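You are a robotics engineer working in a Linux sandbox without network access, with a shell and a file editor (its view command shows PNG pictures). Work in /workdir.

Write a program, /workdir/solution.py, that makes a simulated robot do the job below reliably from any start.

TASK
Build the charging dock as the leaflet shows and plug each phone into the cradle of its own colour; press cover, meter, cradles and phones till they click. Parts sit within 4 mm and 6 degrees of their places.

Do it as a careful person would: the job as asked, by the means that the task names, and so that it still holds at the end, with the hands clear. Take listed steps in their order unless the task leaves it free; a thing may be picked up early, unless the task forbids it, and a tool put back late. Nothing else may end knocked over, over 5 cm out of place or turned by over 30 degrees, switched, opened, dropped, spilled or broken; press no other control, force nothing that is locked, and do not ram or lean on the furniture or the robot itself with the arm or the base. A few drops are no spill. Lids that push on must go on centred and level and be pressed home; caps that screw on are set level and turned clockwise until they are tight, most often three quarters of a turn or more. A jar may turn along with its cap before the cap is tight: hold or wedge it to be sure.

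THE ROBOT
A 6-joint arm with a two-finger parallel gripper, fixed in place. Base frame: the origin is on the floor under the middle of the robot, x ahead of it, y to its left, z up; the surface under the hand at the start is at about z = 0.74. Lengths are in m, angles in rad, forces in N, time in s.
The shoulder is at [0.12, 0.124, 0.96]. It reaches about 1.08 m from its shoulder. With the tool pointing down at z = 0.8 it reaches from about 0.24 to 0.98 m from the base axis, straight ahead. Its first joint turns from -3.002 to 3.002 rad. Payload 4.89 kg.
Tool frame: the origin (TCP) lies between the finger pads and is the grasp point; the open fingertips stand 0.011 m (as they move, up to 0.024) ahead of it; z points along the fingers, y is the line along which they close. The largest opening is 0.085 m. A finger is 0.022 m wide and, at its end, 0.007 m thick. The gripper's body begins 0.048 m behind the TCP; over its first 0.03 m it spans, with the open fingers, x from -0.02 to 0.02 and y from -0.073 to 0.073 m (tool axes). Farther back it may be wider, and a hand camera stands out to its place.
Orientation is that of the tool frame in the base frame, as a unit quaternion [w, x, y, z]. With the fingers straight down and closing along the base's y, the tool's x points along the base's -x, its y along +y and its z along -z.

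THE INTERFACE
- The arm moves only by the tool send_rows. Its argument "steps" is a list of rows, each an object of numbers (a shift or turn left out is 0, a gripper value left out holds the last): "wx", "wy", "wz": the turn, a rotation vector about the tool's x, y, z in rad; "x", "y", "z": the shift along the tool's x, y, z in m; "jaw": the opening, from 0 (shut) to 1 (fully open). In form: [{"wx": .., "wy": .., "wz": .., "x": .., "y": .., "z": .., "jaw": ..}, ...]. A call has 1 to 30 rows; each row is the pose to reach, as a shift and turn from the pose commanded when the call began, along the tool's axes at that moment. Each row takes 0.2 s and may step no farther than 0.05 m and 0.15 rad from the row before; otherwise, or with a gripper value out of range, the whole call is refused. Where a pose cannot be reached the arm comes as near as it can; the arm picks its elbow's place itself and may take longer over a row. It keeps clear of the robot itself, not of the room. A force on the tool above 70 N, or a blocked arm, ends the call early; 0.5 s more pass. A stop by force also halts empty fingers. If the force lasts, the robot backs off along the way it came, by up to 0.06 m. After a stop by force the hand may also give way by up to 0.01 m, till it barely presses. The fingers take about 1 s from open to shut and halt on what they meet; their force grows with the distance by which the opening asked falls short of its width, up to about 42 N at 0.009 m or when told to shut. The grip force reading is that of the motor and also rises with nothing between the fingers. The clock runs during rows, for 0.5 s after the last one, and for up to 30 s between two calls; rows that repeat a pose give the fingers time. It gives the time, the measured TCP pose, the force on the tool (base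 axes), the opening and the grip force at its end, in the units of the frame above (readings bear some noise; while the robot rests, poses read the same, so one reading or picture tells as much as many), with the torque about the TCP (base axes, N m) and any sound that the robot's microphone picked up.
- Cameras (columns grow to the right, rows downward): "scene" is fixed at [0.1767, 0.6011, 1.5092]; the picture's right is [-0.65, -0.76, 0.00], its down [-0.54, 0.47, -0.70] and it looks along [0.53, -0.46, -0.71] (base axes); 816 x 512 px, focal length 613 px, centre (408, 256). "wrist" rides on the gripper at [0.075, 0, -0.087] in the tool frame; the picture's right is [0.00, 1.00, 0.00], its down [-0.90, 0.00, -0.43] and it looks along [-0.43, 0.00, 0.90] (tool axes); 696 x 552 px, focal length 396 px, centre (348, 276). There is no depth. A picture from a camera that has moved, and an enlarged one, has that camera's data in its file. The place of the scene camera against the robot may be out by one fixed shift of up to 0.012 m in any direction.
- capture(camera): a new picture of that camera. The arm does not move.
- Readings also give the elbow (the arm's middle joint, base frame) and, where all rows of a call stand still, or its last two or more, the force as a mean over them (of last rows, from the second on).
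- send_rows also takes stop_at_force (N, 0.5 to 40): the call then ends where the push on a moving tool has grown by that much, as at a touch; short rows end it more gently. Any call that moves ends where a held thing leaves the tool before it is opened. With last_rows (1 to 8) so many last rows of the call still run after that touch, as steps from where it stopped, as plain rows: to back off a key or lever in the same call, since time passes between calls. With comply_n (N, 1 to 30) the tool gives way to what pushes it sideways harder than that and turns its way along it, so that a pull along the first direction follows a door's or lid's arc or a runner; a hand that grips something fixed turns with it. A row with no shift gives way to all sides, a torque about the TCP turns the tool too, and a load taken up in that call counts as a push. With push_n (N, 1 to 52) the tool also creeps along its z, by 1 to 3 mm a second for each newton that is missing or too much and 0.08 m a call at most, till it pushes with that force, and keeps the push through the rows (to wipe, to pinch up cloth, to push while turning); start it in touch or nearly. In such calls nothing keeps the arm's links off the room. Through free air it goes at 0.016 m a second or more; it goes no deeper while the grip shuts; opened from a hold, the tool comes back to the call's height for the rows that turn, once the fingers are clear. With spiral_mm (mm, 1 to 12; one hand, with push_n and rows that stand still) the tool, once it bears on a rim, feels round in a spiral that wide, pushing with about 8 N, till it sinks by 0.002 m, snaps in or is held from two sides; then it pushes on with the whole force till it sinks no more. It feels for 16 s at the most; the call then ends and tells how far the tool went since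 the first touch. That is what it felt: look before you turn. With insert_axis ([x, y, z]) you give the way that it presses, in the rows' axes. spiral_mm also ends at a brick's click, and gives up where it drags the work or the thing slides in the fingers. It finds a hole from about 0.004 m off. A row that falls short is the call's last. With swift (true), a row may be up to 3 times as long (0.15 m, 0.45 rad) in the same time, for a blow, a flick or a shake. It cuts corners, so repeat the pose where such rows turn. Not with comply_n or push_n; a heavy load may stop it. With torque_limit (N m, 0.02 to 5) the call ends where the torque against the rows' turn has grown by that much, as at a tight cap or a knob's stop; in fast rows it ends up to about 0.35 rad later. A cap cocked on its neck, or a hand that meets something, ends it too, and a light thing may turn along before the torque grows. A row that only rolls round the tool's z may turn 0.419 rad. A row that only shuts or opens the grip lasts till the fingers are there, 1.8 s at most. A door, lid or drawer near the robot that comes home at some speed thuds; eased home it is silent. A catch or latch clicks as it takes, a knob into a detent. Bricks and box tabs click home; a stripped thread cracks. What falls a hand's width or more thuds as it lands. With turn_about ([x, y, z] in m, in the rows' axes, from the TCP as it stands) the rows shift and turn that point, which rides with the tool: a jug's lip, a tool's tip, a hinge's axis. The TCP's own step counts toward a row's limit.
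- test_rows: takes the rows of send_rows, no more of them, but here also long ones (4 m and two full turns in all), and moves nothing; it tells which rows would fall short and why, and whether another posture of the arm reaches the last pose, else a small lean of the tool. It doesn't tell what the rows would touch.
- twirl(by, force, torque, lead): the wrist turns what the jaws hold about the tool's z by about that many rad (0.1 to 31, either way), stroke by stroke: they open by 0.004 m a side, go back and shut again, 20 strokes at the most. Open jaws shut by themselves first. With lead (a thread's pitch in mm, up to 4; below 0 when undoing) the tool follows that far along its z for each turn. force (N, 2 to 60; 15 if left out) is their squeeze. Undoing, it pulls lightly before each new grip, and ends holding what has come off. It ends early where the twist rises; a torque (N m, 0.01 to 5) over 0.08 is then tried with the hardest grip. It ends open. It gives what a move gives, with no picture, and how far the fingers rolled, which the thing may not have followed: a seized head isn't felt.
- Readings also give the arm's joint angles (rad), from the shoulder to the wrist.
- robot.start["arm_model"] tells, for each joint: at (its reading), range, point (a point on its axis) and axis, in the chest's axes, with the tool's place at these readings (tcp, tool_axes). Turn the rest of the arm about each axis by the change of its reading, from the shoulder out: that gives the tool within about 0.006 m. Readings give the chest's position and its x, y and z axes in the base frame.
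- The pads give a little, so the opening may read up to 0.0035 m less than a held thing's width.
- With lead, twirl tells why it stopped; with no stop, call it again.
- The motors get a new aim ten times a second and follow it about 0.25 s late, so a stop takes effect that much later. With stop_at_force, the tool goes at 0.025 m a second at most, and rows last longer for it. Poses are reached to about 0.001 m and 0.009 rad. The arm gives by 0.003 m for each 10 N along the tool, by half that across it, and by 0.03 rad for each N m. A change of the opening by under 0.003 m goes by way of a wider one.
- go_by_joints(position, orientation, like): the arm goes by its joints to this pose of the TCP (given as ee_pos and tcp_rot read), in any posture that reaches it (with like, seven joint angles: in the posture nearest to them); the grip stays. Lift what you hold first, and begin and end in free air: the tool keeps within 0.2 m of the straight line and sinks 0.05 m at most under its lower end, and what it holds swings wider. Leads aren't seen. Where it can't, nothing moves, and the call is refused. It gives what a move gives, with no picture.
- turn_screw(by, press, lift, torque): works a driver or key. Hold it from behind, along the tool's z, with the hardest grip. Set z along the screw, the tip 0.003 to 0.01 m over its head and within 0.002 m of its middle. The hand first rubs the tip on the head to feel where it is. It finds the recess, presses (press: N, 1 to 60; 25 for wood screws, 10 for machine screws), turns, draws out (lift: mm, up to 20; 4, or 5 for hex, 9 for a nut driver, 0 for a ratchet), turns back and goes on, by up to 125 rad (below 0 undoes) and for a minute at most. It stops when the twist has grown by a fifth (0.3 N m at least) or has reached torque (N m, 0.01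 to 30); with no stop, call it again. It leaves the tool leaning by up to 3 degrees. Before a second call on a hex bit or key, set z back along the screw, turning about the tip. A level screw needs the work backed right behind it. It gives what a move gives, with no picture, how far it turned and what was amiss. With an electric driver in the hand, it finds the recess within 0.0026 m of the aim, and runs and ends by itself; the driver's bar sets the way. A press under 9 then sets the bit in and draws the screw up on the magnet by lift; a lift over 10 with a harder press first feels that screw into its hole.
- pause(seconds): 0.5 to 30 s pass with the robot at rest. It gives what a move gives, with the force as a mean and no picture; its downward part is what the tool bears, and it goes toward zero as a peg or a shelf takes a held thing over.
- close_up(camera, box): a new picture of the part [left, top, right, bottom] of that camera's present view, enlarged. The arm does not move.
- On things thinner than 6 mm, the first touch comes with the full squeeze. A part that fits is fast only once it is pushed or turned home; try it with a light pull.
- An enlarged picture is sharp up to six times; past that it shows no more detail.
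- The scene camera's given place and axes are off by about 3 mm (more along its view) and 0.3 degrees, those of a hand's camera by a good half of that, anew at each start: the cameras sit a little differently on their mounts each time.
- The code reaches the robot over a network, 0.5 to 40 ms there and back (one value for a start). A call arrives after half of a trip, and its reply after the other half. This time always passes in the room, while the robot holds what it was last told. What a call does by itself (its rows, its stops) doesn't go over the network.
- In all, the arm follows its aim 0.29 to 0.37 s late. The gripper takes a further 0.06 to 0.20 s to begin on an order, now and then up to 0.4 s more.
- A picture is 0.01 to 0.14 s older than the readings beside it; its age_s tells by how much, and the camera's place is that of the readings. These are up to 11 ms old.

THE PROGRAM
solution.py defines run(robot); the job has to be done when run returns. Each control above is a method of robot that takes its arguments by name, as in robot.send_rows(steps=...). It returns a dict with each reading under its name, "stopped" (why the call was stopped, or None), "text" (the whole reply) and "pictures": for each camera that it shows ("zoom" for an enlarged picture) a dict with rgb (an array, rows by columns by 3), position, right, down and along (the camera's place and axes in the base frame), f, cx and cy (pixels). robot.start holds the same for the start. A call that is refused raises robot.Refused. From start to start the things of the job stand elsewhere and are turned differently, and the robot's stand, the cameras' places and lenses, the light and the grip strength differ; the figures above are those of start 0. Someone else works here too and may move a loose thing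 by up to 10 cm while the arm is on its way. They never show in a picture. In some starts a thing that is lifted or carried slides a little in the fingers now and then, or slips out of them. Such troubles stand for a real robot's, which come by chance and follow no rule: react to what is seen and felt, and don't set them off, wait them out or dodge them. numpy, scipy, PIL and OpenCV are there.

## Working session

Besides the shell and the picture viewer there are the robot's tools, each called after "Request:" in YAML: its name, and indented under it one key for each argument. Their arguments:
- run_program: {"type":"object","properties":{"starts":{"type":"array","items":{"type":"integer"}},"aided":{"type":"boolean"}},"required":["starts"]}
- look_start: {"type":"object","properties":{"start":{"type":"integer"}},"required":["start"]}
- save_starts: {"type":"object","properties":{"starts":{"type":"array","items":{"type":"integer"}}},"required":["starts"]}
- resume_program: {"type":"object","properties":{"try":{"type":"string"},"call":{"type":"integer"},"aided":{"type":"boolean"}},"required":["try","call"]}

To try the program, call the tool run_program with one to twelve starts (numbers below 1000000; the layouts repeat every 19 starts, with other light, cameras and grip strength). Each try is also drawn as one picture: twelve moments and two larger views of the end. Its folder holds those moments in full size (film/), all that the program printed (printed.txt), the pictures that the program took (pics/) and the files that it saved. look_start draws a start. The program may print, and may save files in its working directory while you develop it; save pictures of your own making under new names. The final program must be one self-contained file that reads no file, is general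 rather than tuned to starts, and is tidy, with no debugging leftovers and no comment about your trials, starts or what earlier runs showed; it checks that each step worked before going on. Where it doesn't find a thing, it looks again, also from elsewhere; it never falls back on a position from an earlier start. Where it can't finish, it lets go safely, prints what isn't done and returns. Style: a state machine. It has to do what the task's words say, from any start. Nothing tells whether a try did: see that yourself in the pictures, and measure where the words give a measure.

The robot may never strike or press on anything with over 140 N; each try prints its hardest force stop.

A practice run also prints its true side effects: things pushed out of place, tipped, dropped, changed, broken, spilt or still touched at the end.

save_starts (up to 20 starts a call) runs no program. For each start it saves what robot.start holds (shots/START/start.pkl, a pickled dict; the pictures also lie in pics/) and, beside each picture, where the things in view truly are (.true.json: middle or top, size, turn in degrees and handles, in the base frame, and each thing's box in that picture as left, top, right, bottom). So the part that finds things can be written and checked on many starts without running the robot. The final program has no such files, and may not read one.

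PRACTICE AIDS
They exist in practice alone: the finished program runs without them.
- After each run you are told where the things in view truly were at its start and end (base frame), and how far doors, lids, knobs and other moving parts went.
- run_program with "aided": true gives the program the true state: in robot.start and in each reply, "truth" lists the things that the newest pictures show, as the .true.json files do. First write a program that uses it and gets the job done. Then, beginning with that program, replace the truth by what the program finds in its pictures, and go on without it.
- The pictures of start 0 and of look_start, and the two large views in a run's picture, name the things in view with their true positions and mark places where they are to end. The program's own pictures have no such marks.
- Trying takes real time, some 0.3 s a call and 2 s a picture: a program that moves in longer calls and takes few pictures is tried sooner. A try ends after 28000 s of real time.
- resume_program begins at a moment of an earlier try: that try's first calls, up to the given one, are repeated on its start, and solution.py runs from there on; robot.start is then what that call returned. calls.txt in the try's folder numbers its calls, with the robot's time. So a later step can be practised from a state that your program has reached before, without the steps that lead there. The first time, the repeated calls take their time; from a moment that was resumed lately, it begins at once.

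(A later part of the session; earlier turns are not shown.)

```bash
cd /workdir/dev && cat src/30_vision.py src/40_arm.py
```

```text
# ---------------------------------------------------------------- seeing

TABLE_Z = 0.741
CAMERA_LEAN = math.atan2(75, 157)
MOUNT = pose((0.07508, 0, -0.08724), (0, -CAMERA_LEAN, 0)) @ pose(turn=(0, 0, math.pi / 2))


def fingertip(opening):
    """How far the fingertips stand ahead of the TCP: they swing on an arc."""
    return min(0.024, math.sqrt(0.05715 ** 2 - (opening / 2 - 0.0049) ** 2) - 0.0320)


def hand_boxes(tool, opening):
    """The gripper with its camera, fingers first."""
    tip, pad = fingertip(opening), opening / 2
    boxes = []
    for s in (1, -1):
        boxes += [Box(tool, (-0.011, s * pad, tip - 0.007), (0.011, s * (pad + 0.007), tip)),
                  Box(tool, (-0.011, s * pad, tip - 0.042), (0.011, s * (pad + 0.014), tip - 0.007)),
                  Box(tool, (-0.018, s * pad, tip - 0.060), (0.018, s * (pad + 0.031), tip - 0.041)),
                  Box(tool, (-0.018, s * 0.010, tip - 0.078), (0.018, s * (0.054 + 0.45 * pad), tip - 0.060))]
    return boxes + [Box(tool, (-0.020, -0.068, -0.095), (0.020, 0.068, -0.054)),
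                    Box(tool, (-0.038, -0.038, -0.200), (0.038, 0.038, -0.090)),
                    Box(tool, (-0.054, -0.019, -0.120), (-0.030, 0.019, -0.078)),
                    Box(tool, (0.060, -0.014, -0.120), (0.097, 0.014, -0.078))]


# The hues (degrees) of the coloured tones.
HUES = {"red": (-25, 15), "orange": (5, 42), "yellow": (33, 70), "olive": (50, 85),
        "green": (105, 170), "blue": (200, 242), "purple": (250, 305)}


def white_of(views):
    """The colour in which the camera shows light, neutral things."""
    pixels = np.vstack([view.rgb[::4, ::4].reshape(-1, 3) for view in views])
    most, least = pixels.max(1), pixels.min(1)
    neutral = (most - least < 0.22 * most) & (most < 250)
    white = np.median(pixels[neutral & (most >= np.median(most[neutral]))], axis=0)
    return white / white.mean() * np.percentile(most, 90)


class View:
    """A picture with the place of its camera.

    Of a held thing there may be several layers, taken over different ground; only edges that all of them have count.
    """

    def __init__(self, picture, camera, blinds=(), white=(200, 200, 200)):
        self.rgb = picture["rgb"].astype(np.float32)
        self.layers = [self.rgb]
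        self.white = white
        self.focal = picture["f"]
        self.centre = np.array([picture["cx"], picture["cy"]]) - 0.5
        self.camera = camera
        self.blinds = list(blinds)

    @property
    def eye(self):
        return self.camera[:3, 3]

    def project(self, points):
        local = apply(inverse(self.camera), points)
        return self.centre + self.focal * local[..., :2] / np.maximum(local[..., 2:], 1e-3)

    def on_plane(self, pixels, z):
        """Where the rays through the pixels meet the level plane at height z."""
        flat = (np.asarray(pixels, float) - self.centre) / self.focal
        rays = np.concatenate([flat, np.ones_like(flat[..., :1])], -1) @ self.camera[:3, :3].T
        return self.eye + rays * ((z - self.eye[2]) / np.minimum(rays[..., 2:], -1e-3))

    def shows(self, points, blinds=(), border=4):
        pixels = self.project(points)
        seen = ((pixels > border) & (pixels < np.array(self.rgb.shape[1::-1]) - border)).all(-1)
        for box in (*self.blinds, *blinds):
            seen &= ~box.hides(self.eye, points)
        return seen

    @staticmethod
    def sample(pixels, image):
        values = cv2.remap(image, np.asarray(pixels, np.float32), None, cv2.INTER_LINEAR, None, cv2.BORDER_REPLICATE)
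        return values.reshape(pixels.shape[:-1] + values.shape[2:])

    @cached_property
    def tones(self):
        """Masks of the tones.  A colour counts where it is about as strong as anywhere nearby."""
        smooth = cv2.GaussianBlur(self.rgb, (3, 3), 0.6) / np.float32(self.white)
        hue, saturation, value = cv2.split(cv2.cvtColor(smooth, cv2.COLOR_RGB2HSV))
        side = 2 * round(0.010 * self.focal / (self.eye[2] - TABLE_Z)) + 1
        window = cv2.getStructuringElement(cv2.MORPH_RECT, (side, side))
        masks = {"pale": (saturation < 0.22) & (value > 0.55)}
        for name, (low, high) in HUES.items():
            chroma = saturation * value * ((hue - low) % 360 < high - low)
            masks[name] = chroma > np.maximum(0.11, 0.5 * cv2.dilate(chroma, window))
            masks[name, "border"] = masks[name] & (chroma > 2 * cv2.erode(chroma, window))
        return {name: mask.astype(np.float32) for name, mask in masks.items()}

    def count_marks(self, marks, colour, frames, blinds=None):
        """For each of the poses, how many of the marks look right and how many are in sight."""
        local = (inverse(self.camera)[:3] @ frames).astype(np.float32)
        eye = -np.einsum("nij,ni->nj", local[:, :, :3], local[:, :, 3])
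        face, averted = (eye @ n.T - (marks.points * n).sum(1) for n in (marks.face, marks.averted))
        seen = (face > 0.01) & (averted < 0.01)
        if blinds is not None:
            seen &= self.shows(marks.points @ frames[:, :3, :3].transpose(0, 2, 1) + frames[:, None, :3, 3], blinds)
        x, y, depth = (local[:, k, :3] @ np.float32(marks.points.T) + local[:, k, 3:] for k in range(3))
        pixels = np.dstack([self.focal * x / depth + self.centre[0], self.focal * y / depth + self.centre[1]])
        tone = self.sample(pixels, self.tones[marks.tone or colour])
        return ((tone if marks.wanted else 1 - tone) * seen).sum(1), seen.sum(1)

    def outline(self, edges, frame, blinds=()):
        """The visible edge points: their indices, pixels and normals in the picture."""
        sight = unit(apply(inverse(frame), self.eye) - edges.points)
        points = apply(frame, edges.points)
        facing = np.einsum("nfk,nk->nf", edges.faces, sight).max(1) > 0.03
        index = np.flatnonzero(facing & self.shows(points, blinds))
        pixels = self.project(points[index])
        along = unit(self.project(points[index] + 1e-4 * edges.tangents[index] @ frame[:3, :3].T) - pixels)
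        return index, pixels, along[:, ::-1] * (-1, 1)

    def leverage(self, points, frame, normals):
        """Pixels by which points move along their normals per twist of the thing, then of the camera."""
        to_camera = inverse(self.camera) @ frame
        local = apply(to_camera, points)
        depthwise = -(normals * local[:, :2]).sum(1) / local[:, 2]
        pull = np.column_stack([normals, depthwise]) * self.focal / local[:, 2:]
        own = pull @ to_camera[:3, :3]
        return np.hstack([own, np.cross(points, own), -pull, -np.cross(local, pull)])

    def contrast(self, pixels, normals, steps):
        """How strong an edge the picture has at the steps along each normal."""
        grid = pixels[:, None] + steps[:, None] * normals[:, None]
        along = normals[:, None, ::-1] * (1, -1)
        strengths = []
        for layer in self.layers:
            profile = sum(self.sample(grid + k * along, layer) for k in (-2, -1, 0, 1, 2)) / 5
            level = gaussian_filter1d(profile.mean(2), 4, axis=1) + 60
            strengths.append(np.linalg.norm(gaussian_filter1d(profile, 1.5, axis=1, order=1), axis=2) / level)
        return np.min(strengths, axis=0)

    def find_edges(self, pixels, normals, lines, reach):
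        """For each point, the offset along its normal to the picture's edge, and that edge's strength."""
        steps = np.arange(-reach - 3, reach + 3.1, 0.5)
        strength = self.contrast(pixels, normals, steps)
        merit = np.sqrt(strength)
        for line in np.unique(lines):
            merit[lines == line] += uniform_filter1d(merit[lines == line], 5, axis=0)
        peak = (strength >= np.roll(strength, 1, 1)) & (strength >= np.roll(strength, -1, 1)) & (abs(steps) <= reach)
        merit *= peak * np.exp(-0.5 * (steps / reach) ** 2)
        rows, best = np.arange(len(pixels)), np.clip(merit.argmax(1), 1, len(steps) - 2)
        before, top, after = (strength[rows, best + k] for k in (-1, 0, 1))
        offset = steps[best] + 0.25 * (before - after) / np.minimum(before - 2 * top + after, -1e-9)
        return offset, peak[rows, best] * top


@dataclass
class Fit:
    """A thing's pose, the share of its edge points that lie on edges, and the share that is in sight."""
    frame: np.ndarray
    support: float = 0.0
    seen: float = 0.0
    mount: np.ndarray = field(default_factory=lambda: np.eye(4))


def rough_fit(views, edges, frame, slack, blinds, judge):
    """Tries many poses within the slack and keeps the one whose edges show best and which the judge likes."""
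    spread = np.random.default_rng(0).normal(size=(4000, 6)) * np.linspace(0, 1, 4000)[:, None] ** 0.25
    for share in (1, 0.5, 0.25):
        trials = spread * slack * share
        score = np.zeros(len(trials))
        for view in views:
            index, pixels, normals = view.outline(edges, frame, blinds)
            if len(index) >= 5:
                moves = view.leverage(edges.points[index], frame, normals)[:, :6] @ trials.T
                reach = min(150, 3 * moves.std() + 3)
                strength = view.contrast(pixels, normals, np.arange(-reach, reach, 0.5))
                merit = gaussian_filter1d(strength / (strength + 0.02), reach / 20, axis=1)
                at = np.clip(2 * (moves + reach) + 0.5, 0, merit.shape[1] - 1).astype(int)
                score += np.take_along_axis(merit, at, 1).sum(0)
        score *= 1 - 0.01 * ((share * spread) ** 2).sum(1)
        best = np.argsort(-score)[:300]
        frames = np.array([frame @ pose(trial[:3], trial[3:]) for trial in trials[best]])
        frame = frames[np.argmax(score[best] * (1 + judge(frames)))]
    return frame


def fit_edges(views, edges, guess, slack, blinds, judge=lambda frames: 0, mount_slack=0.0):
    """Moves a thing's pose till its edges lie on those in the pictures.

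    slack tells how far the guess is trusted (three shifts, three turns, in the thing's axes).
    With mount_slack the camera's seat on the hand is fitted as well and the views are corrected.
    """
    stiffness = 1 / np.concatenate([slack, np.full(6, mount_slack + 1e-9)]) ** 2
    fit = Fit(rough_fit(views, edges, guess, np.array(slack), blinds, judge))
    for reach in np.array([1, 0.7, 0.45, 0.3, 0.2, 0, 0]) * (2 * MM + mount_slack):
        rows, misses, weights, widths = [], [], [], []
        for view in views:
            index, pixels, normals = view.outline(edges, fit.frame, blinds)
            if len(index) >= 5:
                rows.append(view.leverage(edges.points[index], fit.frame, normals))
                width = max(2.5, reach * np.median(np.linalg.norm(rows[-1][:, :3], axis=1)))
                offset, strength = view.find_edges(pixels, normals, edges.line[index], width)
                misses.append(offset)
                weights.append(np.clip((strength - 0.004) / 0.012, 0, 1))
                widths.append(np.full(len(index), width))
        if not rows:
            return Fit(guess)
        J, miss, weight, width = np.vstack(rows), *map(np.concatenate, (misses, weights, widths))
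        drift = np.concatenate([twist(inverse(guess) @ fit.frame), twist(fit.mount)])
        step = np.zeros(12)
        for softness in (1, 0.5, 0.25, 0.2):
            w = weight / (1 + ((miss - J @ step) / (softness * width)) ** 2) ** 2 / (0.5 * width) ** 2
            step = np.linalg.solve((J.T * w) @ J + np.diag(stiffness), (J.T * w) @ miss - stiffness * drift)
        fit.frame = fit.frame @ pose(step[:3], step[3:6])
        if mount_slack:
            fit.mount = fit.mount @ pose(step[6:9], step[9:])
            for view in views:
                view.camera = view.camera @ pose(step[6:9], step[9:])
        fit.support = float(np.mean(weight * (np.abs(miss - J @ step) < 1.3)))
        fit.seen = len(miss) / len(edges.points) / len(views)
    return fit


def likeness(views, kind, colour, frames, blinds=()):
    """For each of the poses, how well the colours in the pictures match the thing's marks (0 to 1)."""
    shares = []
    for marks in kind.marks:
        right, seen = np.sum([view.count_marks(marks, colour, frames, blinds) for view in views], axis=0)
        shares.append((right + 0.4) / (seen + 0.5))
    return np.sqrt(np.mean(shares, axis=0) * np.min(shares, axis=0))


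def sightings(view, kind, colour, rest, blinds, limit=4):
    """The likeliest poses of a thing in one picture; rest is its pose when it stands at the origin."""
    anchor, grain = kind.marks[0].points[0], max(2.5 * MM, kind.size.max() / 70)
    height = apply(rest, anchor)[2]
    pixels = np.argwhere(view.tones[kind.marks[0].tone or colour, "border"])[:, ::-1]
    seeds = np.unique(np.round(view.on_plane(pixels, height)[:, :2] / grain), axis=0) * grain
    seeds = np.column_stack([seeds, np.full(len(seeds), height)])
    seeds = seeds[(seeds[:, 0] > 0.2) & (np.hypot(seeds[:, 0], seeds[:, 1]) < 1.25) & view.shows(seeds, blinds)]
    frames, merits = [], []
    for yaw in np.arange(0, math.pi if kind.symmetric else 2 * math.pi, 2 * grain / kind.size.max()):
        turned = upright(0, 0, 0, yaw) @ rest
        tried = np.tile(turned, (len(seeds), 1, 1))
        tried[:, :3, 3] += seeds - apply(turned, anchor)
        merit = np.ones(len(tried))
        for marks in kind.marks:
            if len(tried):
                right, seen = view.count_marks(marks, colour, tried)
                share = (right + 0.25) / (seen + 0.5)
                tried, merit = tried[share > 0.55], (merit * share)[share > 0.55]
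        frames.append(tried)
        merits.append(merit)
    frames, best = np.concatenate(frames)[np.argsort(-np.concatenate(merits))], []
    while len(frames) and len(best) < limit:
        best.append(frames[0])
        frames = frames[np.linalg.norm(frames[:, :3, 3] - frames[0, :3, 3], axis=1) > kind.size[:2].min() / 3]
    return best

# ---------------------------------------------------------------- moving

HAND_DOWN = np.diag([-1.0, 1.0, -1.0, 1.0])
FULL_OPENING = 0.085
SHORTFALL = "out of reach, approached as far as the arm can"


def hand_pose(position, yaw, pitch=0.0):
    """Fingers down; at yaw 0 the camera is on the robot's side.  Pitch turns the camera's gaze downward."""
    return upright(*position, yaw) @ HAND_DOWN @ pose(turn=(0, pitch, 0))


def split_turn(tool):
    """The hand's orientation as a yaw and, in the axes turned by it, a lean about a level axis."""
    x, y, z, w = Rotation.from_matrix((tool @ HAND_DOWN)[:3, :3]).as_quat()
    yaw = wrap(2 * math.atan2(z, w))
    return yaw, rotvec(pose(turn=(0, 0, -yaw)) @ tool @ HAND_DOWN)


class Kinematics:
    """Closed-form reach of the arm in its elbow-up posture."""
    WRIST_LIMIT = 2.95

    def __init__(self, start):
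        model = start["arm_model"]
        points, across = np.array(model["point"]), np.array(model["axis"][1])
        flat = points - np.outer((points - points[0]) @ across, across)
        self.origin = points[0] + start["chest position"]
        self.upper, self.fore = np.linalg.norm(flat[3] - flat[1]), np.linalg.norm(flat[4] - flat[3])
        self.knuckle = np.linalg.norm(np.cross(points[6] - points[5], model["axis"][6]))
        self.sideways = (points[5] - points[0]) @ across
        self.hand = np.linalg.norm(np.cross(np.array(model["tcp"]) - points[5], model["axis"][5]))

    def wrist_joints(self, tool):
        """The first joint's angle and the places of the three wrist joints, from the hand inward."""
        wrist = tool[:3, 3] - self.hand * tool[:3, 2]
        x, y, _ = wrist - self.origin
        first = math.atan2(y, x) - math.asin(min(1, self.sideways / math.hypot(x, y)))
        across = np.array([-math.sin(first), math.cos(first), 0])
        middle = wrist - self.knuckle * unit(np.cross(tool[:3, 2], across))
        return first, wrist, middle, middle - self.sideways * across

    def solve(self, tool):
        """The first joint, the elbow's bend (zero beyond reach) and the last joint."""
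        first, wrist, middle, inner = self.wrist_joints(tool)
        cosine = (math.dist(inner, self.origin) ** 2 - self.upper ** 2 - self.fore ** 2) / (2 * self.upper * self.fore)
        x, y, _ = (wrist - middle) @ tool[:3, :3]
        return first, math.acos(np.clip(cosine, -1, 1)), math.atan2(y, -x)

    def reaches(self, tool, bend=0.2):
        _, elbow, last = self.solve(tool)
        return bend < elbow < 2.7 and abs(last) < self.WRIST_LIMIT

    def links(self, tool):
        """Points along the middle of the wrist and the forearm."""
        _, wrist, middle, inner = self.wrist_joints(tool)
        toward = unit(inner - self.origin)
        span = math.dist(inner, self.origin)
        along = (span ** 2 + self.upper ** 2 - self.fore ** 2) / (2 * span)
        rise = math.sqrt(max(0, self.upper ** 2 - along ** 2))
        elbow = self.origin + along * toward + rise * unit(UP - toward[2] * toward)
        return np.vstack([np.linspace(a, b, 10) for a, b in itertools.pairwise((wrist, middle, inner, elbow))])

    def line(self, start, goal, stride, turn=0.13):
        """Poses from start to goal; the wrist turns the way that its joint allows."""
        (yaw_a, lean_a), (yaw_b, lean_b) = split_turn(start), split_turn(goal)
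        (first_a, _, last_a), (first_b, _, last_b) = self.solve(start), self.solve(goal)
        swing = (first_b - last_b) - (first_a - last_a)
        swing += wrap(yaw_b - yaw_a - swing)
        shift = goal[:3, 3] - start[:3, 3]
        angle = math.hypot(swing, np.linalg.norm(lean_b - lean_a))
        count = max(1, math.ceil(max(np.linalg.norm(shift) / stride, angle / turn)))
        return [upright(*start[:3, 3] + s * shift, yaw_a + s * swing) @ pose(turn=lean_a + s * (lean_b - lean_a))
                @ HAND_DOWN for s in np.arange(1, count + 1) / count]


class Arm:
    """Sends the hand to poses in the base frame and takes pictures with its camera."""

    def __init__(self, robot):
        self.robot = robot
        self.kinematics = Kinematics(robot.start)
        self.mount = MOUNT
        self.camera_offsets = []
        self.white = None
        self.sounds = Counter()
        self.read(robot.start)
        self.aim = self.tool

    def read(self, reply):
        w, x, y, z = reply["tcp_rot"]
        self.tool = pose(reply["ee_pos"], Rotation.from_quat([x, y, z, w]).as_rotvec())
        self.opening = reply["grip_width"]
        self.force = np.array(reply.get("mean force", reply["wrist_force"]))
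        self.halted = bool(reply["stopped"]) or SHORTFALL in reply
        self.sounds.update({sound: str(reply.get("heard")).count(sound) for sound in ("snap", "pop")})

    def send(self, poses, opening=None, **options):
        """Runs through the poses; True if nothing ended the move early."""
        while poses:
            batch, poses = poses[:30], poses[30:]
            rows = [dict(zip(("x", "y", "z", "wx", "wy", "wz"), map(float, twist(inverse(self.aim) @ T))))
                    for T in batch]
            if opening is not None:
                for row in rows:
                    row["jaw"] = float(np.clip(opening / FULL_OPENING, 0, 1))
            try:
                self.read(self.robot.send_rows(steps=rows, **options))
            except self.robot.Refused:
                return False
            self.aim = self.tool if self.halted else batch[-1]
            if self.halted:
                return False
        return True

    def move(self, *goals, opening=None, stride=0.04, rest=0, **options):
        """Straight lines through the goals, halting at each; rest adds rows at the last one."""
        poses = []
        for goal in goals:
            poses += poses[-1:] + self.kinematics.line(poses[-1] if poses else self.aim, goal, stride)
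        return self.send(poses + poses[-1:] * rest, opening, **options)

    def set_opening(self, opening):
        self.send([self.aim], opening)

    def window(self, points):
        """The part of the wrist camera's view that holds the points."""
        whole = View(self.robot.start["pictures"]["wrist"], self.tool @ self.mount)
        size = np.array(whole.rgb.shape[1::-1], float)
        pixels = whole.project(points)
        low, high = np.clip(pixels.min(0), 0, size), np.clip(pixels.max(0), 0, size)
        span = size * np.clip(((high - low) / size).max(), 1 / 5, 1)
        corner = np.clip((low + high - span) / 2, 0, size - span)
        return [int(v) for v in (*corner, *(corner + span))]

    def look(self, window=None):
        """A wrist picture, whole or enlarged."""
        if window is None:
            picture = self.robot.capture(camera="wrist")["pictures"]["wrist"]
        else:
            picture = self.robot.close_up(camera="wrist", box=window)["pictures"]["zoom"]
        # The camera's stated axes have more digits than the tool's, but a fixed offset against them.
        stated = stated_camera(picture)
        nominal = self.tool @ MOUNT
        self.camera_offsets.append(np.concatenate([stated[:3, 3] - nominal[:3, 3], rotvec(stated @ inverse(nominal))]))
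        offset = np.mean(self.camera_offsets, axis=0)
        camera = pose(turn=-offset[3:]) @ stated
        camera[:3, 3] = (stated[:3, 3] - offset[:3] + nominal[:3, 3]) / 2
        self.tool = camera @ inverse(MOUNT)
        return View(picture, self.tool @ self.mount, hand_boxes(self.tool, self.opening)[:9], self.white)


def stated_camera(picture):
    axes = np.column_stack([picture["right"], picture["down"], picture["along"]])
    return pose(picture["position"], Rotation.from_matrix(axes).as_rotvec())
```

```bash
cd /workdir/dev && cat src/50_bench.py
```

```text
# ---------------------------------------------------------------- the bench

HOVER = 52 * MM
TABLE_SLACK = (0.004, 0.004, 0.002, 0.005, 0.005, 0.07)
SLOT_SLACK = (0.003, 0.0015, 0.001, 0.008, 0.03, 0.015)
DOCK_SLACK = (0.0015, 0.0015, 0.0003, 0.002, 0.001, 0.01)


@dataclass(eq=False)
class Thing:
    """A thing on the bench.  Its pose is kept in the frame of what holds it, if anything does."""
    name: str
    kind: Kind
    colour: str = None
    base: "Thing" = None
    seat: np.ndarray = None
    holder: "Thing" = None
    local: np.ndarray = None

    @property
    def known(self):
        return self.holder.known if self.holder else self.local is not None

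    @property
    def frame(self):
        return self.holder.frame @ self.local if self.holder else self.local

    def put(self, frame, holder=None):
        self.holder, self.local = holder, inverse(holder.frame) @ frame if holder else frame


@dataclass
class Grip:
    """A way to hold a part: its pose in the tool's frame and its width between the fingers.

    A hand that has to lean sideways holds the part askew, which is only good for moving it aside.
    """
    hold: np.ndarray
    width: float
    askew: bool

    @property
    def opening(self):
        return min(FULL_OPENING, self.width + 0.013)

    def tool_for(self, frame):
        return frame @ inverse(self.hold)


def grips(kind, rolls):
    """The ways to hold a part from above, each with its cost."""
    middle = pose((0, 0, -kind.grip_depth / 2))
    for quarter in range(4):
        length, width = kind.size[quarter % 2], kind.size[1 - quarter % 2]
        if width > FULL_OPENING - 0.010:
            continue
        reach, room = fingertip(width), max(0, length / 2 - 0.015)
        awkward = 3 if width < 0.01 else 0.2 * (width > length > 0.01) + 0.3 * (kind is PHONE and quarter > 0)
        for pitch, shift in itertools.product(np.arange(-5, 5) * 0.13, np.unique(np.linspace(-room, room, 5))):
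            tool = hand_pose((0, 0, 0), quarter * math.pi / 2, pitch)
            along = np.cross(tool[:3, 1], UP)
            x, y, _ = apply(tool, (0, 0, reach - kind.grip_depth / 2)) + shift * along
            tool[:3, 3] = -x, -y, reach * math.cos(pitch) + 0.011 * abs(math.sin(pitch)) - kind.grip_depth
            for roll in rolls:
                cost = awkward + max(-2 * pitch, 4 * pitch) + 30 * abs(shift) + (roll != 0) + 250 * width * abs(roll)
                rolled = middle @ pose(turn=roll * along) @ inverse(middle) @ tool
                yield cost, Grip(inverse(rolled), width, roll != 0)


@lru_cache
def hand_points(opening):
    boxes = hand_boxes(np.eye(4), opening)
    return np.vstack([box.surface(0.004 if k % 4 < 2 and k < 8 else 0.011) for k, box in enumerate(boxes)])


class Bench:
    """What is known of the things on the bench, and the ways around them."""

    def __init__(self, kinematics):
        self.kinematics = kinematics
        self.table = TABLE_Z
        self.board, self.dock = Thing("leaflet", BOARD), Thing("dock", DOCK)
        self.phone_rack, self.divider_rack = Thing("phone rack", PHONE_RACK), Thing("divider rack", DIVIDER_RACK)
        module = Thing("power module", MODULE, None, self.dock, mm(MODULE_X, 0, 18))
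        cover = Thing("cover", COVER, None, module, mm(MODULE_X, 0, 28))
        meter = Thing("meter", METER, None, cover, mm(MODULE_X, 0, 36.5))
        cradles = [Thing(f"{colour} cradle", CRADLE, colour, self.dock, mm(x, 0, 22))
                   for colour, x in zip(COLOURS, BAY_X)]
        self.dividers = [Thing(f"divider {k + 1}", DIVIDER, None, self.dock, mm(x, 0, 66), self.divider_rack, slot)
                         for k, (x, slot) in enumerate(zip(SLOT_X, DIVIDER_SLOTS))]
        self.phones = [Thing(f"{cradle.colour} phone", PHONE, cradle.colour, cradle, cradle.seat + mm(0, 0, 128),
                             self.phone_rack, slot) for cradle, slot in zip(cradles, PHONE_SLOTS)]
        self.parts = [module, cover, meter, *cradles, *self.dividers, *self.phones]
        self.things = [self.board, self.phone_rack, self.divider_rack, self.dock, *self.parts]

    def contents(self, holder):
        return [part for part in self.parts if part.holder is holder]

    def boxes(self, *without):
        return [thing.kind.box(thing.frame) for thing in self.things if thing.known and thing not in without]

    def place_of(self, part):
        """Where a part belongs, in line with what it goes onto."""
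        place = pose(part.seat)
        if part.base.holder is self.dock:
            place = upright(*part.base.local[:2, 3], part.seat[2], math.atan(math.tan(yaw_of(part.base.local))))
        return self.dock.frame @ place

    # finding things

    def measure(self, thing, views, guess, slack, blinds=()):
        """Fits a thing, with all that it holds, to the pictures; gives the fit and its merit (0 to 1)."""
        inside = self.contents(thing)
        blinds = [*blinds, *self.boxes(thing, *inside), *(part.kind.box(guess @ part.local) for part in inside)]
        edges = thing.kind.edges
        if thing is self.dock:
            for part in inside:
                edges = edges.joined(part.kind.edges, part.local)
        judge = partial(likeness, views, thing.kind, thing.colour, blinds=blinds)
        fit = fit_edges(views, edges, guess, slack, blinds, judge)
        return fit, fit.support * judge(fit.frame[None])[0]

    def search(self, thing, views):
        """Looks for a thing that stands on the table; True if the pictures show it."""
        kind, others = thing.kind, self.boxes(thing, *self.contents(thing))
        rest = pose((0, 0, self.table + kind.height))
        guesses = [guess for view in views for guess in sightings(view, kind, thing.colour, rest, others)
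                   if all(box.distance(guess[:3, 3] - UP * kind.height / 2) > 0 for box in others)]
        if not guesses:
            return False
        order = np.argsort(-likeness(views, kind, thing.colour, np.array(guesses), others))
        tries = [self.measure(thing, views, guesses[k], TABLE_SLACK) for k in order[:6]]
        fit, merit = max(tries, key=lambda outcome: outcome[1])
        if merit > kind.least_merit:
            flipped = kind.symmetric and thing.known and fit.frame[:3, 0] @ thing.frame[:3, 0] < 0
            thing.put(fit.frame @ HALF_TURN if flipped else fit.frame)
        return merit > kind.least_merit

    def sort_phones(self, views):
        """Tells by the colours which phone stands in which slot of the rack, and which way round."""
        phones = self.contents(self.phone_rack)
        slots = np.array([phone.frame @ flip for phone in phones for flip in (np.eye(4), HALF_TURN)])
        blinds = [PHONE.box(phone.frame, -MM) for phone in phones]
        merits = np.array([likeness(views, PHONE, phone.colour, slots, blinds).reshape(-1, 2) for phone in phones])
        for k, slot in zip(*linear_sum_assignment(merits.max(2), maximize=True)):
            phones[k].put(slots[2 * slot + merits[k, slot].argmax()], self.phone_rack)

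    def update(self, thing, views):
        """Finds a thing on the table, where it was or else anywhere in the pictures; True if they show it."""
        fit, merit = self.measure(thing, views, thing.frame, TABLE_SLACK) if thing.known else (None, 0)
        if merit > thing.kind.least_merit:
            thing.put(fit.frame)
        elif not self.search(thing, views):
            return False
        if thing is self.phone_rack and self.contents(thing):
            self.sort_phones(views)
        return True

    def take_stock(self, views):
        for thing in self.things:
            if not thing.holder:
                self.update(thing, views)

    # keeping clear

    def clearance(self, tools, points, boxes, enough):
        """The least gap between the boxes or the table and the arm, whose hand and load are given as points."""
        least = enough
        for tool in tools:
            hand, links = apply(tool, points), self.kinematics.links(tool)
            least = min(least, hand[:, 2].min() - self.table)
            for box in boxes:
                least = min(least, box.distance(links).min() - 0.052)
                if box.distance(tool[:3, 3]) < 0.22 + least:
                    least = min(least, box.distance(hand).min())
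            if least < 0:
                break
        return least

    def drawn_in(self, tool, height):
        """The pose raised to a height, and brought as much nearer as the arm needs there."""
        tool = shifted(tool, UP * (height - tool[2, 3]))
        inward = unit((self.kinematics.origin - tool[:3, 3]) * (1, 1, 0))
        for _ in range(25):
            if self.kinematics.solve(tool)[1] > 0.25:
                break
            tool = shifted(tool, 0.01 * inward)
        return tool

    def route(self, start, goal, points, boxes):
        """The corners of the lowest way up, across and down that keeps clear of the boxes, or None."""
        ends = self.clearance([start, goal], points, boxes, 0.012)
        for margin in (0.012, 0.004):
            for height in max(start[2, 3], goal[2, 3]) + np.arange(0, 0.4, 0.02):
                corners = [start, self.drawn_in(start, height), self.drawn_in(goal, height), goal]
                up, across, down = (self.kinematics.line(a, b, 0.012, 0.08) for a, b in itertools.pairwise(corners))
                steep = min(ends, margin) - 0.002
                if (all(self.kinematics.reaches(tool, 0.1) for tool in up + across + down)
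                        and self.clearance(across, points, boxes, margin) >= margin
                        and self.clearance(up + down, points, boxes, steep) >= steep):
                    return [b for a, b in itertools.pairwise(corners) if not np.allclose(a, b, atol=1e-4)] or [goal]
        return None

    def with_load(self, part, grip):
        """The points of the hand with a part in it."""
        return np.vstack([hand_points(grip.width), part.kind.box(grip.hold).surface(0.008)])

    def choose_grip(self, part):
        """The handiest grip to pick the part up, carry it and set it in, and its turn in its place; or None."""
        boxes, place = self.boxes(part), self.place_of(part)
        flips = [np.eye(4), HALF_TURN] if part.kind.symmetric else [np.eye(4)]
        rolls = [0] if part.holder else np.arange(-3, 4) * 0.13
        options = []
        for (cost, grip), flip in itertools.product(grips(part.kind, rolls), flips):
            pick, put = grip.tool_for(part.frame), grip.tool_for(part.frame if grip.askew else place @ flip)
            tools = pick, shifted(pick, UP * HOVER), put, shifted(put, UP * (part.kind.sink + part.kind.hover))
            if all(map(self.kinematics.reaches, tools)):
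                turns = sum(self.kinematics.solve(tool)[2] ** 2 for tool in (pick, put))
                options.append((cost + 0.05 * turns, grip, flip, tools))
        best, least = None, math.inf
        for cost, grip, flip, (pick, lifted, put, hover) in sorted(options, key=lambda option: option[0]):
            if cost >= least:
                break
            gap = self.clearance([pick, shifted(pick, UP * HOVER / 2), lifted], hand_points(grip.opening), boxes, 0.007)
            cost += 250 * (0.007 - gap)
            if (gap > 0.001 and cost < least
                    and self.clearance([shifted(put, UP * 0.003)], hand_points(grip.width + 0.006), boxes, 0.001) > 0
                    and self.route(lifted, hover, self.with_load(part, grip), boxes)):
                best, least = (grip, flip), cost
        return best

    def free_spots(self, part):
        """Poses in which a part can be set down, best first: its slot in the rack, or room between the things."""
        if part.holder not in (None, self.dock):
            return [part.frame @ pose((shift * MM, 0, 0)) for shift in (0, 1.5, -1.5, 3, -3)]
        places = [thing.frame[:2, 3] for thing in self.things if thing.known and thing is not self.board]
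        spots = np.vstack([np.linspace(a, b, 6)[1:-1] for a, b in itertools.combinations(places, 2)])
        spots = np.column_stack([spots, np.full(len(spots), self.table + part.kind.height)])
        room = np.min([box.distance(spots) for box in self.boxes(part)], axis=0) - part.kind.size[:2].max() / 2
        order = np.argsort(0.05 * np.linalg.norm(spots - part.frame[:3, 3], axis=1) - np.minimum(room, 0.05))
        return [upright(*spots[k], yaw_of(part.frame)) for k in order[:20] if room[k] > 0.01]

    def pokes(self, part):
        """Poses, best first, in which the shut fingertips rest on a part that sits in the dock.

        The cover is pressed at one end; a cradle with a phone in it too, with the hand leaning outward.
        """
        crowded = any(other.base is part and other.holder is self.dock for other in self.phones)
        ends = (1, -1) if crowded or part.kind is COVER else (0,)
        options = []
        for end, quarter, lean in itertools.product(ends, range(4), (0.45, 0.55, 0.7) if crowded else (0,)):
            edge = part.frame @ pose((0, end * part.kind.size[1] / 2, 0), (-end * lean, 0, 0))
            outward = end * ((0.011 if quarter % 2 else 0.007) - (0.004 if crowded else 0.007))
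            tool = edge @ hand_pose((0, outward, fingertip(0)), quarter * math.pi / 2)
            poses = [tool @ pose((0, 0, -back)) for back in (0.002, 0.03, 0.06)]
            if all(map(self.kinematics.reaches, poses)):
                gap = self.clearance(poses, hand_points(0), self.boxes(part), 0.002)
                options.append((abs(self.kinematics.solve(tool)[2]) + 10 * lean - 3000 * gap, tool, gap))
        return [tool for _, tool, gap in sorted(options, key=lambda option: option[0]) if gap > 0]
```

```bash
cd /workdir/dev && cat src/60_job.py; cat exp8.py
```

```text
# ---------------------------------------------------------------- the job

class State(Enum):
    SURVEY = auto()
    CALIBRATE = auto()
    CHOOSE = auto()
    LOCATE = auto()
    SEARCH = auto()
    GRASP = auto()
    PARK = auto()
    CARRY = auto()
    ALIGN = auto()
    AIM = auto()
    PRESS = auto()
    RELEASE = auto()
    CHECK = auto()
    MEND = auto()
    FINISH = auto()
    DONE = auto()


# Where the camera looks (x, y) and from how far, with the hand's yaw and pitch; one list for each round.
SURVEY_ROUNDS = (
    [((x, y), 0.555, 0, 0.28) for x, y in ((0.5, -0.45), (0.58, -0.22), (0.58, 0.01), (0.58, 0.24), (0.51, 0.46))],
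    [((0.85 * math.cos(b), 0.85 * math.sin(b)), 0.5, b, 0.1) for b in (1.0, 0.6, 0.2, -0.2, -0.6, -1.0)],
    [((0.7 * math.cos(b), 0.7 * math.sin(b)), 0.45, b + 1.4, 0.2) for b in (-0.8, -0.4, 0, 0.4, 0.8)])

# How often a state may be entered for one part.
PATIENCE = {State.SURVEY: 3, State.LOCATE: 15, State.SEARCH: 8, State.PARK: 4, State.CARRY: 10, State.ALIGN: 15}

# Where a part's foot is dipped toward its seat, in steps of its play; it is measured anew before each group.
DIPS = ([(0, 0), (0, 0), (1, 0), (-1, 0)],
        [(0, 0), (0, 1), (0, -1), (2, 0), (-2, 0)],
        [(1, 1), (-1, -1), (1, -1), (-1, 1), (0, 2), (0, -2)])
GAP = 3 * MM


class Job:
    """The state machine.  Each state is a method that returns the next state."""

    def __init__(self, robot):
        self.arm = Arm(robot)
        self.bench = Bench(self.arm.kinematics)
        self.done, self.doubts, self.views, self.dips = [], [], [], []
        self.visits = Counter()
        self.part = self.sought = self.grip = None
        self.flip = np.eye(4)
        self.trim = np.zeros(2)
        self.weight = 0.0
        self.holding = self.calibrated = False

    def run(self):
        state = State.SURVEY
        while state is not State.DONE:
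            self.visits[state] += 1
            if self.visits[state] > PATIENCE.get(state, math.inf):
                state = State.FINISH
            state = getattr(self, state.name.lower())()

    # moving and looking

    def shape(self, opening):
        if self.holding:
            return self.bench.with_load(self.part, self.grip), self.bench.boxes(self.part)
        return hand_points(round(opening, 3)), self.bench.boxes()

    def go(self, goal, opening=None):
        """Moves to a pose around all that is known; True if the hand got there."""
        corners = self.bench.route(self.arm.aim, goal, *self.shape(max(opening or 0, self.arm.opening)))
        return corners is not None and self.arm.move(*corners, opening=opening)

    def rise(self, height, **options):
        return self.arm.move(shifted(self.arm.aim, UP * height), **options)

    def picture(self, points=None):
        view = self.arm.look(None if points is None else self.arm.window(points))
        if self.holding:
            view.blinds.append(self.part.kind.box(self.held(), 3 * MM))
        return view

    def views_of(self, spot, distance, yaw, pitch, points=None):
        """A picture of a spot on the table, from as near to the wanted side as the arm gets (none or one)."""
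        for flatter, farther in itertools.product((0, 0.15, 0.3, 0.45, 0.6), (1, 1.2, 1.4)):
            tool = hand_pose((0, 0, 0), yaw, pitch - flatter)
            gaze = apply(tool @ MOUNT, np.array([0, -0.12, 1]) * distance * farther)
            tool = shifted(tool, (*spot[:2], self.bench.table) - gaze)
            free = self.bench.clearance([tool], *self.shape(FULL_OPENING), 0.03) >= 0.03
            if free and self.arm.kinematics.reaches(tool) and self.go(tool, None if self.holding else FULL_OPENING):
                return [self.picture(points)]
        return []

    def confirm_dock(self, view):
        """Corrects the dock's place from a close picture; False if it isn't there."""
        dock = self.bench.dock
        fit, merit = self.bench.measure(dock, [view], dock.frame, DOCK_SLACK)
        if merit > 0.45:
            dock.put(fit.frame)
        return merit > 0.45

    def look_for(self, thing):
        self.sought = thing
        return State.SEARCH

    # the part in the hand

    def held(self):
        return self.arm.tool @ self.grip.hold

    def tool_over(self, height):
        """The tool's pose that has the held part so high above its place."""
        return self.grip.tool_for(self.bench.place_of(self.part) @ pose((*self.trim, height)) @ self.flip)

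    def foot(self):
        """Where the held part's foot is, counted from its seat."""
        foot = pose((0, 0, -self.part.kind.height))
        return (inverse(self.bench.place_of(self.part) @ foot) @ self.held() @ foot)[:3, 3]

    def still_holding(self):
        self.holding = abs(self.arm.opening - self.grip.width - MM) < 5 * MM
        return self.holding

    def lost(self):
        """The part has left the fingers."""
        self.part.put(self.held())
        return self.look_for(self.part)

    def let_go(self, margin):
        self.arm.set_opening(min(FULL_OPENING, self.grip.width + margin))
        self.holding = False
        self.rise(HOVER, stride=0.02)

    def set_down(self):
        """Stands the held part on a free spot, feeling for it; True if it is out of the hand."""
        for spot in self.bench.free_spots(self.part):
            tool = self.grip.tool_for(spot)
            above = shifted(tool, UP * HOVER)
            if self.arm.kinematics.reaches(above) and self.go(above):
                self.arm.move(shifted(tool, -UP * 3 * MM), stop_at_force=4)
                if self.arm.tool[2, 3] - tool[2, 3] < 7 * MM:
                    self.let_go(0.013)
                    self.part.put(spot, self.part.holder if self.part.holder is not self.bench.dock else None)
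                    return True
                self.arm.move(above)
            if not self.still_holding():
                return True
        return False

    def clicks_missing(self):
        return sum(part.kind.clicks for part in self.done) - self.arm.sounds["snap"] + self.arm.sounds["pop"]

    def poke(self, part):
        """Presses on a part with the shut fingertips, till it clicks or is firm."""
        arm = self.arm
        for tool in self.bench.pokes(part):
            ready, near = (tool @ pose((0, 0, -back)) for back in (0.06, 0.005))
            if self.go(ready, 0):
                snaps = arm.sounds["snap"]
                if arm.move(near, stop_at_force=5):
                    for depth in np.arange(-1, 10, 1.5) * MM:
                        arm.move(tool @ pose((0, 0, depth)))
                        if arm.sounds["snap"] > snaps or np.linalg.norm(arm.force) > 10:
                            break
                arm.move(ready, stride=0.02)
                return

    # the states

    def survey(self):
        """Looks over the whole table, and from other sides while something is missing."""
        self.views = []
        for stations in SURVEY_ROUNDS:
            self.views += [view for station in stations for view in self.views_of(*station)]
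            if self.arm.white is None:
                self.arm.white = white_of(self.views)
            for view in self.views:
                view.white = self.arm.white
            self.bench.take_stock(self.views)
            if all(thing.known for thing in self.bench.things):
                break
        if not self.bench.dock.known:
            return State.SURVEY
        return State.CHOOSE if self.calibrated else State.CALIBRATE

    def calibrate(self):
        """Finds how the camera sits on the hand, from views of the dock from all sides."""
        dock = self.bench.dock
        corners = DOCK.box(dock.frame, 0.01).surface(1)
        views = [view for yaw, pitch in ((2.3, 0), (1.4, 0.1), (0.5, 0.35), (-0.4, -0.1), (-1.6, 0.2))
                 for view in self.views_of(dock.frame[:3, 3], 0.31, yaw, pitch, corners)]
        slack = (0.003,) * 3 + (0.02,) * 3
        fit = fit_edges(views, DOCK.edges, dock.frame, slack, self.bench.boxes(dock), mount_slack=0.003)
        if len(views) < 3 or fit.support < 0.6:
            return State.SURVEY
        self.arm.mount = self.arm.mount @ fit.mount
        for view in self.views:
            view.camera = view.camera @ fit.mount
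        self.bench.table = fit.frame[2, 3] - DOCK.height
        self.bench.take_stock(self.views)
        dock.put(fit.frame)
        self.calibrated = True
        return State.CHOOSE

    def choose(self):
        """Takes the leaflet's next part."""
        if self.holding:
            return State.CARRY
        part = next((part for part in self.bench.parts if part not in self.done), None)
        if part is not self.part:
            self.part, self.visits = part, Counter()
        if part is None:
            return State.FINISH
        return State.LOCATE if part.known else State.SURVEY

    def locate(self):
        """Goes over the part and measures it from close by."""
        part, bench = self.part, self.bench
        choice = bench.choose_grip(part)
        if choice is None:
            return self.look_for(part)
        self.grip, self.flip = choice
        if not self.go(shifted(self.grip.tool_for(part.frame), UP * HOVER), self.grip.opening):
            return self.look_for(part)
        views, expected = [self.picture()], part.frame
        guesses = [expected, expected @ HALF_TURN] if part.kind is PHONE else [expected]
        fit, merit = max((bench.measure(part, views, guess, SLOT_SLACK if part.holder else TABLE_SLACK)
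                          for guess in guesses), key=lambda outcome: outcome[1])
        if merit < (0.35 if self.visits[State.SEARCH] else part.kind.least_merit):
            return self.look_for(part)
        part.put(fit.frame, part.holder)
        change = twist(inverse(expected) @ fit.frame)
        return State.GRASP if np.linalg.norm(change * (1, 1, 1, 0.05, 0.05, 0.05)) < 8 * MM else State.LOCATE

    def search(self):
        """Looks around the place where a thing was last known, and then everywhere."""
        thing, bench = self.sought.holder or self.sought, self.bench
        spot, views = thing.frame[:3, 3], []
        for side in (0, 1.0, -1.0):
            views += self.views_of(spot, 0.42, math.atan2(spot[1], spot[0]) + side, 0.2)
            if len(views) > bool(self.sought.holder) and bench.update(thing, views):
                return State.CHOOSE
        thing.put(None)
        return State.SURVEY

    def grasp(self):
        """Lowers the fingers around the part, shuts them and lifts it."""
        arm, part = self.arm, self.part
        tool = self.grip.tool_for(part.frame)
        arm.move(shifted(tool, UP * (part.kind.grip_depth + 6 * MM)))
        if arm.move(tool, stop_at_force=7):
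            arm.set_opening(0)
            if self.still_holding():
                self.grip.hold = inverse(arm.tool) @ part.frame
                self.trim = np.zeros(2)
                self.visits[State.AIM] = 0
                self.rise(HOVER, stride=0.015)
                if not self.still_holding():
                    return self.lost()
                return State.PARK if self.grip.askew else State.CARRY
            arm.set_opening(self.grip.opening)
        arm.move(shifted(tool, UP * HOVER))
        return State.LOCATE

    def park(self):
        """Sets the part down to grip it afresh."""
        return State.LOCATE if self.set_down() else State.CARRY

    def carry(self):
        """Brings the part over its place."""
        arrived = self.go(self.tool_over(self.part.kind.sink + self.part.kind.hover))
        if not self.still_holding():
            return self.lost()
        return State.ALIGN if arrived else State.PARK

    def align(self):
        """Measures where the dock stands now and how the part sits in the fingers."""
        arm, part = self.arm, self.part
        arm.move(self.tool_over(part.kind.sink + part.kind.hover), stride=0.015)
        if not self.confirm_dock(self.picture()) and not self.visits[State.SEARCH]:
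            return self.look_for(self.bench.dock)
        window = arm.window(part.kind.box(self.held(), 0.012).surface(1))
        upper = arm.look(window)
        arm.move(self.tool_over(part.kind.sink + part.kind.hover - 20 * MM))
        if not self.still_holding():
            return self.lost()
        view = arm.look(window)
        view.layers.append(upper.rgb)
        closing = np.abs(self.grip.hold[1, :3])
        slack = np.concatenate([0.003 - 0.002 * closing, 0.015 + 0.045 * closing])
        fit, merit = max((self.bench.measure(part, [view], self.held(), slack * wider) for wider in (1, 3)),
                         key=lambda outcome: outcome[1])
        self.grip.hold = inverse(arm.tool) @ fit.frame
        group = self.visits[State.AIM] // 4
        if group >= len(DIPS):
            return State.PARK
        self.dips = list(DIPS[group])
        return State.AIM

    def aim(self):
        """Lines the part's foot up just above its seat."""
        arm, kind = self.arm, self.part.kind
        if not self.dips:
            return State.ALIGN
        wanted = self.trim = kind.play * np.array(self.dips.pop(0))
        for _ in range(3):
            arm.move(self.tool_over(kind.sink + GAP), stride=0.02, rest=2)
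            miss = self.foot()[:2] - wanted
            self.trim = self.trim - 0.7 * miss
            if np.linalg.norm(miss) < MM:
                break
        self.weight = arm.force[2]
        return State.PRESS if self.still_holding() else self.lost()

    def press(self):
        """Pushes the part down, yielding to the walls of its seat, till it clicks or bears on the floor."""
        arm, kind = self.arm, self.part.kind
        snaps = arm.sounds["snap"]
        lever = math.dist(apply(self.grip.hold, (0, 0, -kind.height)), (0, 0, 0))
        give = 0.7 * (0.15 * MM + 0.03 * lever ** 2)
        for height in (*np.arange(kind.sink - 3.5 * MM, 2 * MM, -4 * MM), *np.arange(1, -10, -1.5) * MM):
            arm.move(self.tool_over(height), rest=2)
            push, left = arm.force[2] - self.weight, self.foot()[2]
            if arm.sounds["snap"] > snaps:
                return State.RELEASE
            if not self.still_holding():
                return self.lost()
            if push > 9 and left > kind.sink / 2 + MM:
                return State.AIM
            if push > (18 if kind.clicks or left > 2 * MM else 5):
                return State.RELEASE if left < 2 * MM else State.ALIGN
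            side = (arm.force @ self.bench.dock.frame[:3, :3])[:2]
            self.trim = self.trim + give * (side - np.clip(side, -0.5, 0.5))
        return State.ALIGN

    def release(self):
        self.let_go(0.007 if self.part.kind is CRADLE else 0.013)
        return State.CHECK

    def check(self):
        """Looks whether the part sits in its place."""
        part, bench = self.part, self.bench
        view, place = self.picture(), bench.place_of(part) @ self.flip
        part.put(place)
        self.confirm_dock(view)
        place = bench.place_of(part) @ self.flip
        fit, merit = bench.measure(part, [view], place, SLOT_SLACK)
        exact = merit > 0.8 and part.kind.height < 0.05 and math.dist(fit.frame[:3, 3], place[:3, 3]) < 1.5 * MM
        part.put(fit.frame if exact else place, bench.dock)
        self.done.append(part)
        return State.MEND if self.clicks_missing() > 0 else State.CHOOSE

    def mend(self):
        """Presses home with the fingertips whatever has not clicked, or has come loose again."""
        part = self.part
        suspects = [part.base, part] if self.arm.sounds["pop"] else [part, part.base]
        for suspect in dict.fromkeys(suspects + self.done[::-1]):
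            if suspect.kind.clicks and self.clicks_missing() > 0:
                self.poke(suspect)
        if self.clicks_missing() > 0:
            self.doubts.append(f"no click was heard for the {part.name}")
        self.arm.sounds = Counter(snap=sum(part.kind.clicks for part in self.done))
        return State.CHOOSE

    def finish(self):
        """Empties the hand, takes it clear and tells what is left."""
        if self.holding:
            self.set_down()
        self.rise(0.08)
        left = [part.name for part in self.bench.parts if part not in self.done]
        print("Not done: " + ", ".join(left) if left else "The dock is built and the phones are plugged in.")
        for doubt in self.doubts:
            print("Unsure: " + doubt)
        return State.DONE


def run(robot):
    Job(robot).run()
_press=Job.press
def _xp(s):
    arm,kind=s.arm,s.part.kind
    if kind not in(PHONE,METER): return _press(s)
    G['state']='PRESS'; var=('fast','light','touch')[(s.bench.parts.index(s.part)+int(s.bench.dock.frame[0,3]*100))%3]
    dprint('[%d t=%.0f] PRESS'%(G['n']-1,G['t']),var); snaps=arm.sounds['snap']; pops=arm.sounds['pop']
    lever=math.dist(apply(s.grip.hold,(0,0,-kind.height)),(0,0,0)); give=0.7*(0.15*MM+0.03*lever**2)
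    def res(r):
        dprint('  RESULT',s.part.name.split()[-1],var,'snap',arm.sounds['snap']-snaps,'pop',arm.sounds['pop']-pops,arm.force); return r
    for h in np.arange(kind.sink-3.5*MM,2*MM,-4*MM):
        arm.move(s.tool_over(h),rest=2)
        if arm.force[2]-s.weight>9 and s.foot()[2]>kind.sink/2+MM: return State.AIM
        side=(arm.force@s.bench.dock.frame[:3,:3])[:2]; s.trim=s.trim+give*(side-np.clip(side,-.5,.5))
    if arm.sounds['snap']>snaps: return res(State.RELEASE)
    if var=='fast':
        h=-5*MM if kind is PHONE else -3*MM
        arm.move(s.tool_over(h),rest=1)
    elif var=='touch':
        for h in np.arange(3,-6,-.8)*MM:
            arm.move(s.tool_over(h),rest=3)
            if arm.sounds['snap']>snaps: var='touch-early'; break
            if arm.force[2]-s.weight>1.2: h-=6*MM; arm.move(s.tool_over(h),rest=1); break
    else:
        arm.set_opening(arm.opening-2*MM); dprint('  light %.1f F %.1f'%(arm.opening*1000,arm.reply['gripper_force'])); h=2.5*MM
    for h in np.arange(h-1.5*MM,-12*MM,-1.5*MM):
        if arm.sounds['snap']>snaps or arm.force[2]-s.weight>18: break
        arm.move(s.tool_over(h),rest=2)
    return res(State.RELEASE)
Job.press=_xp
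```

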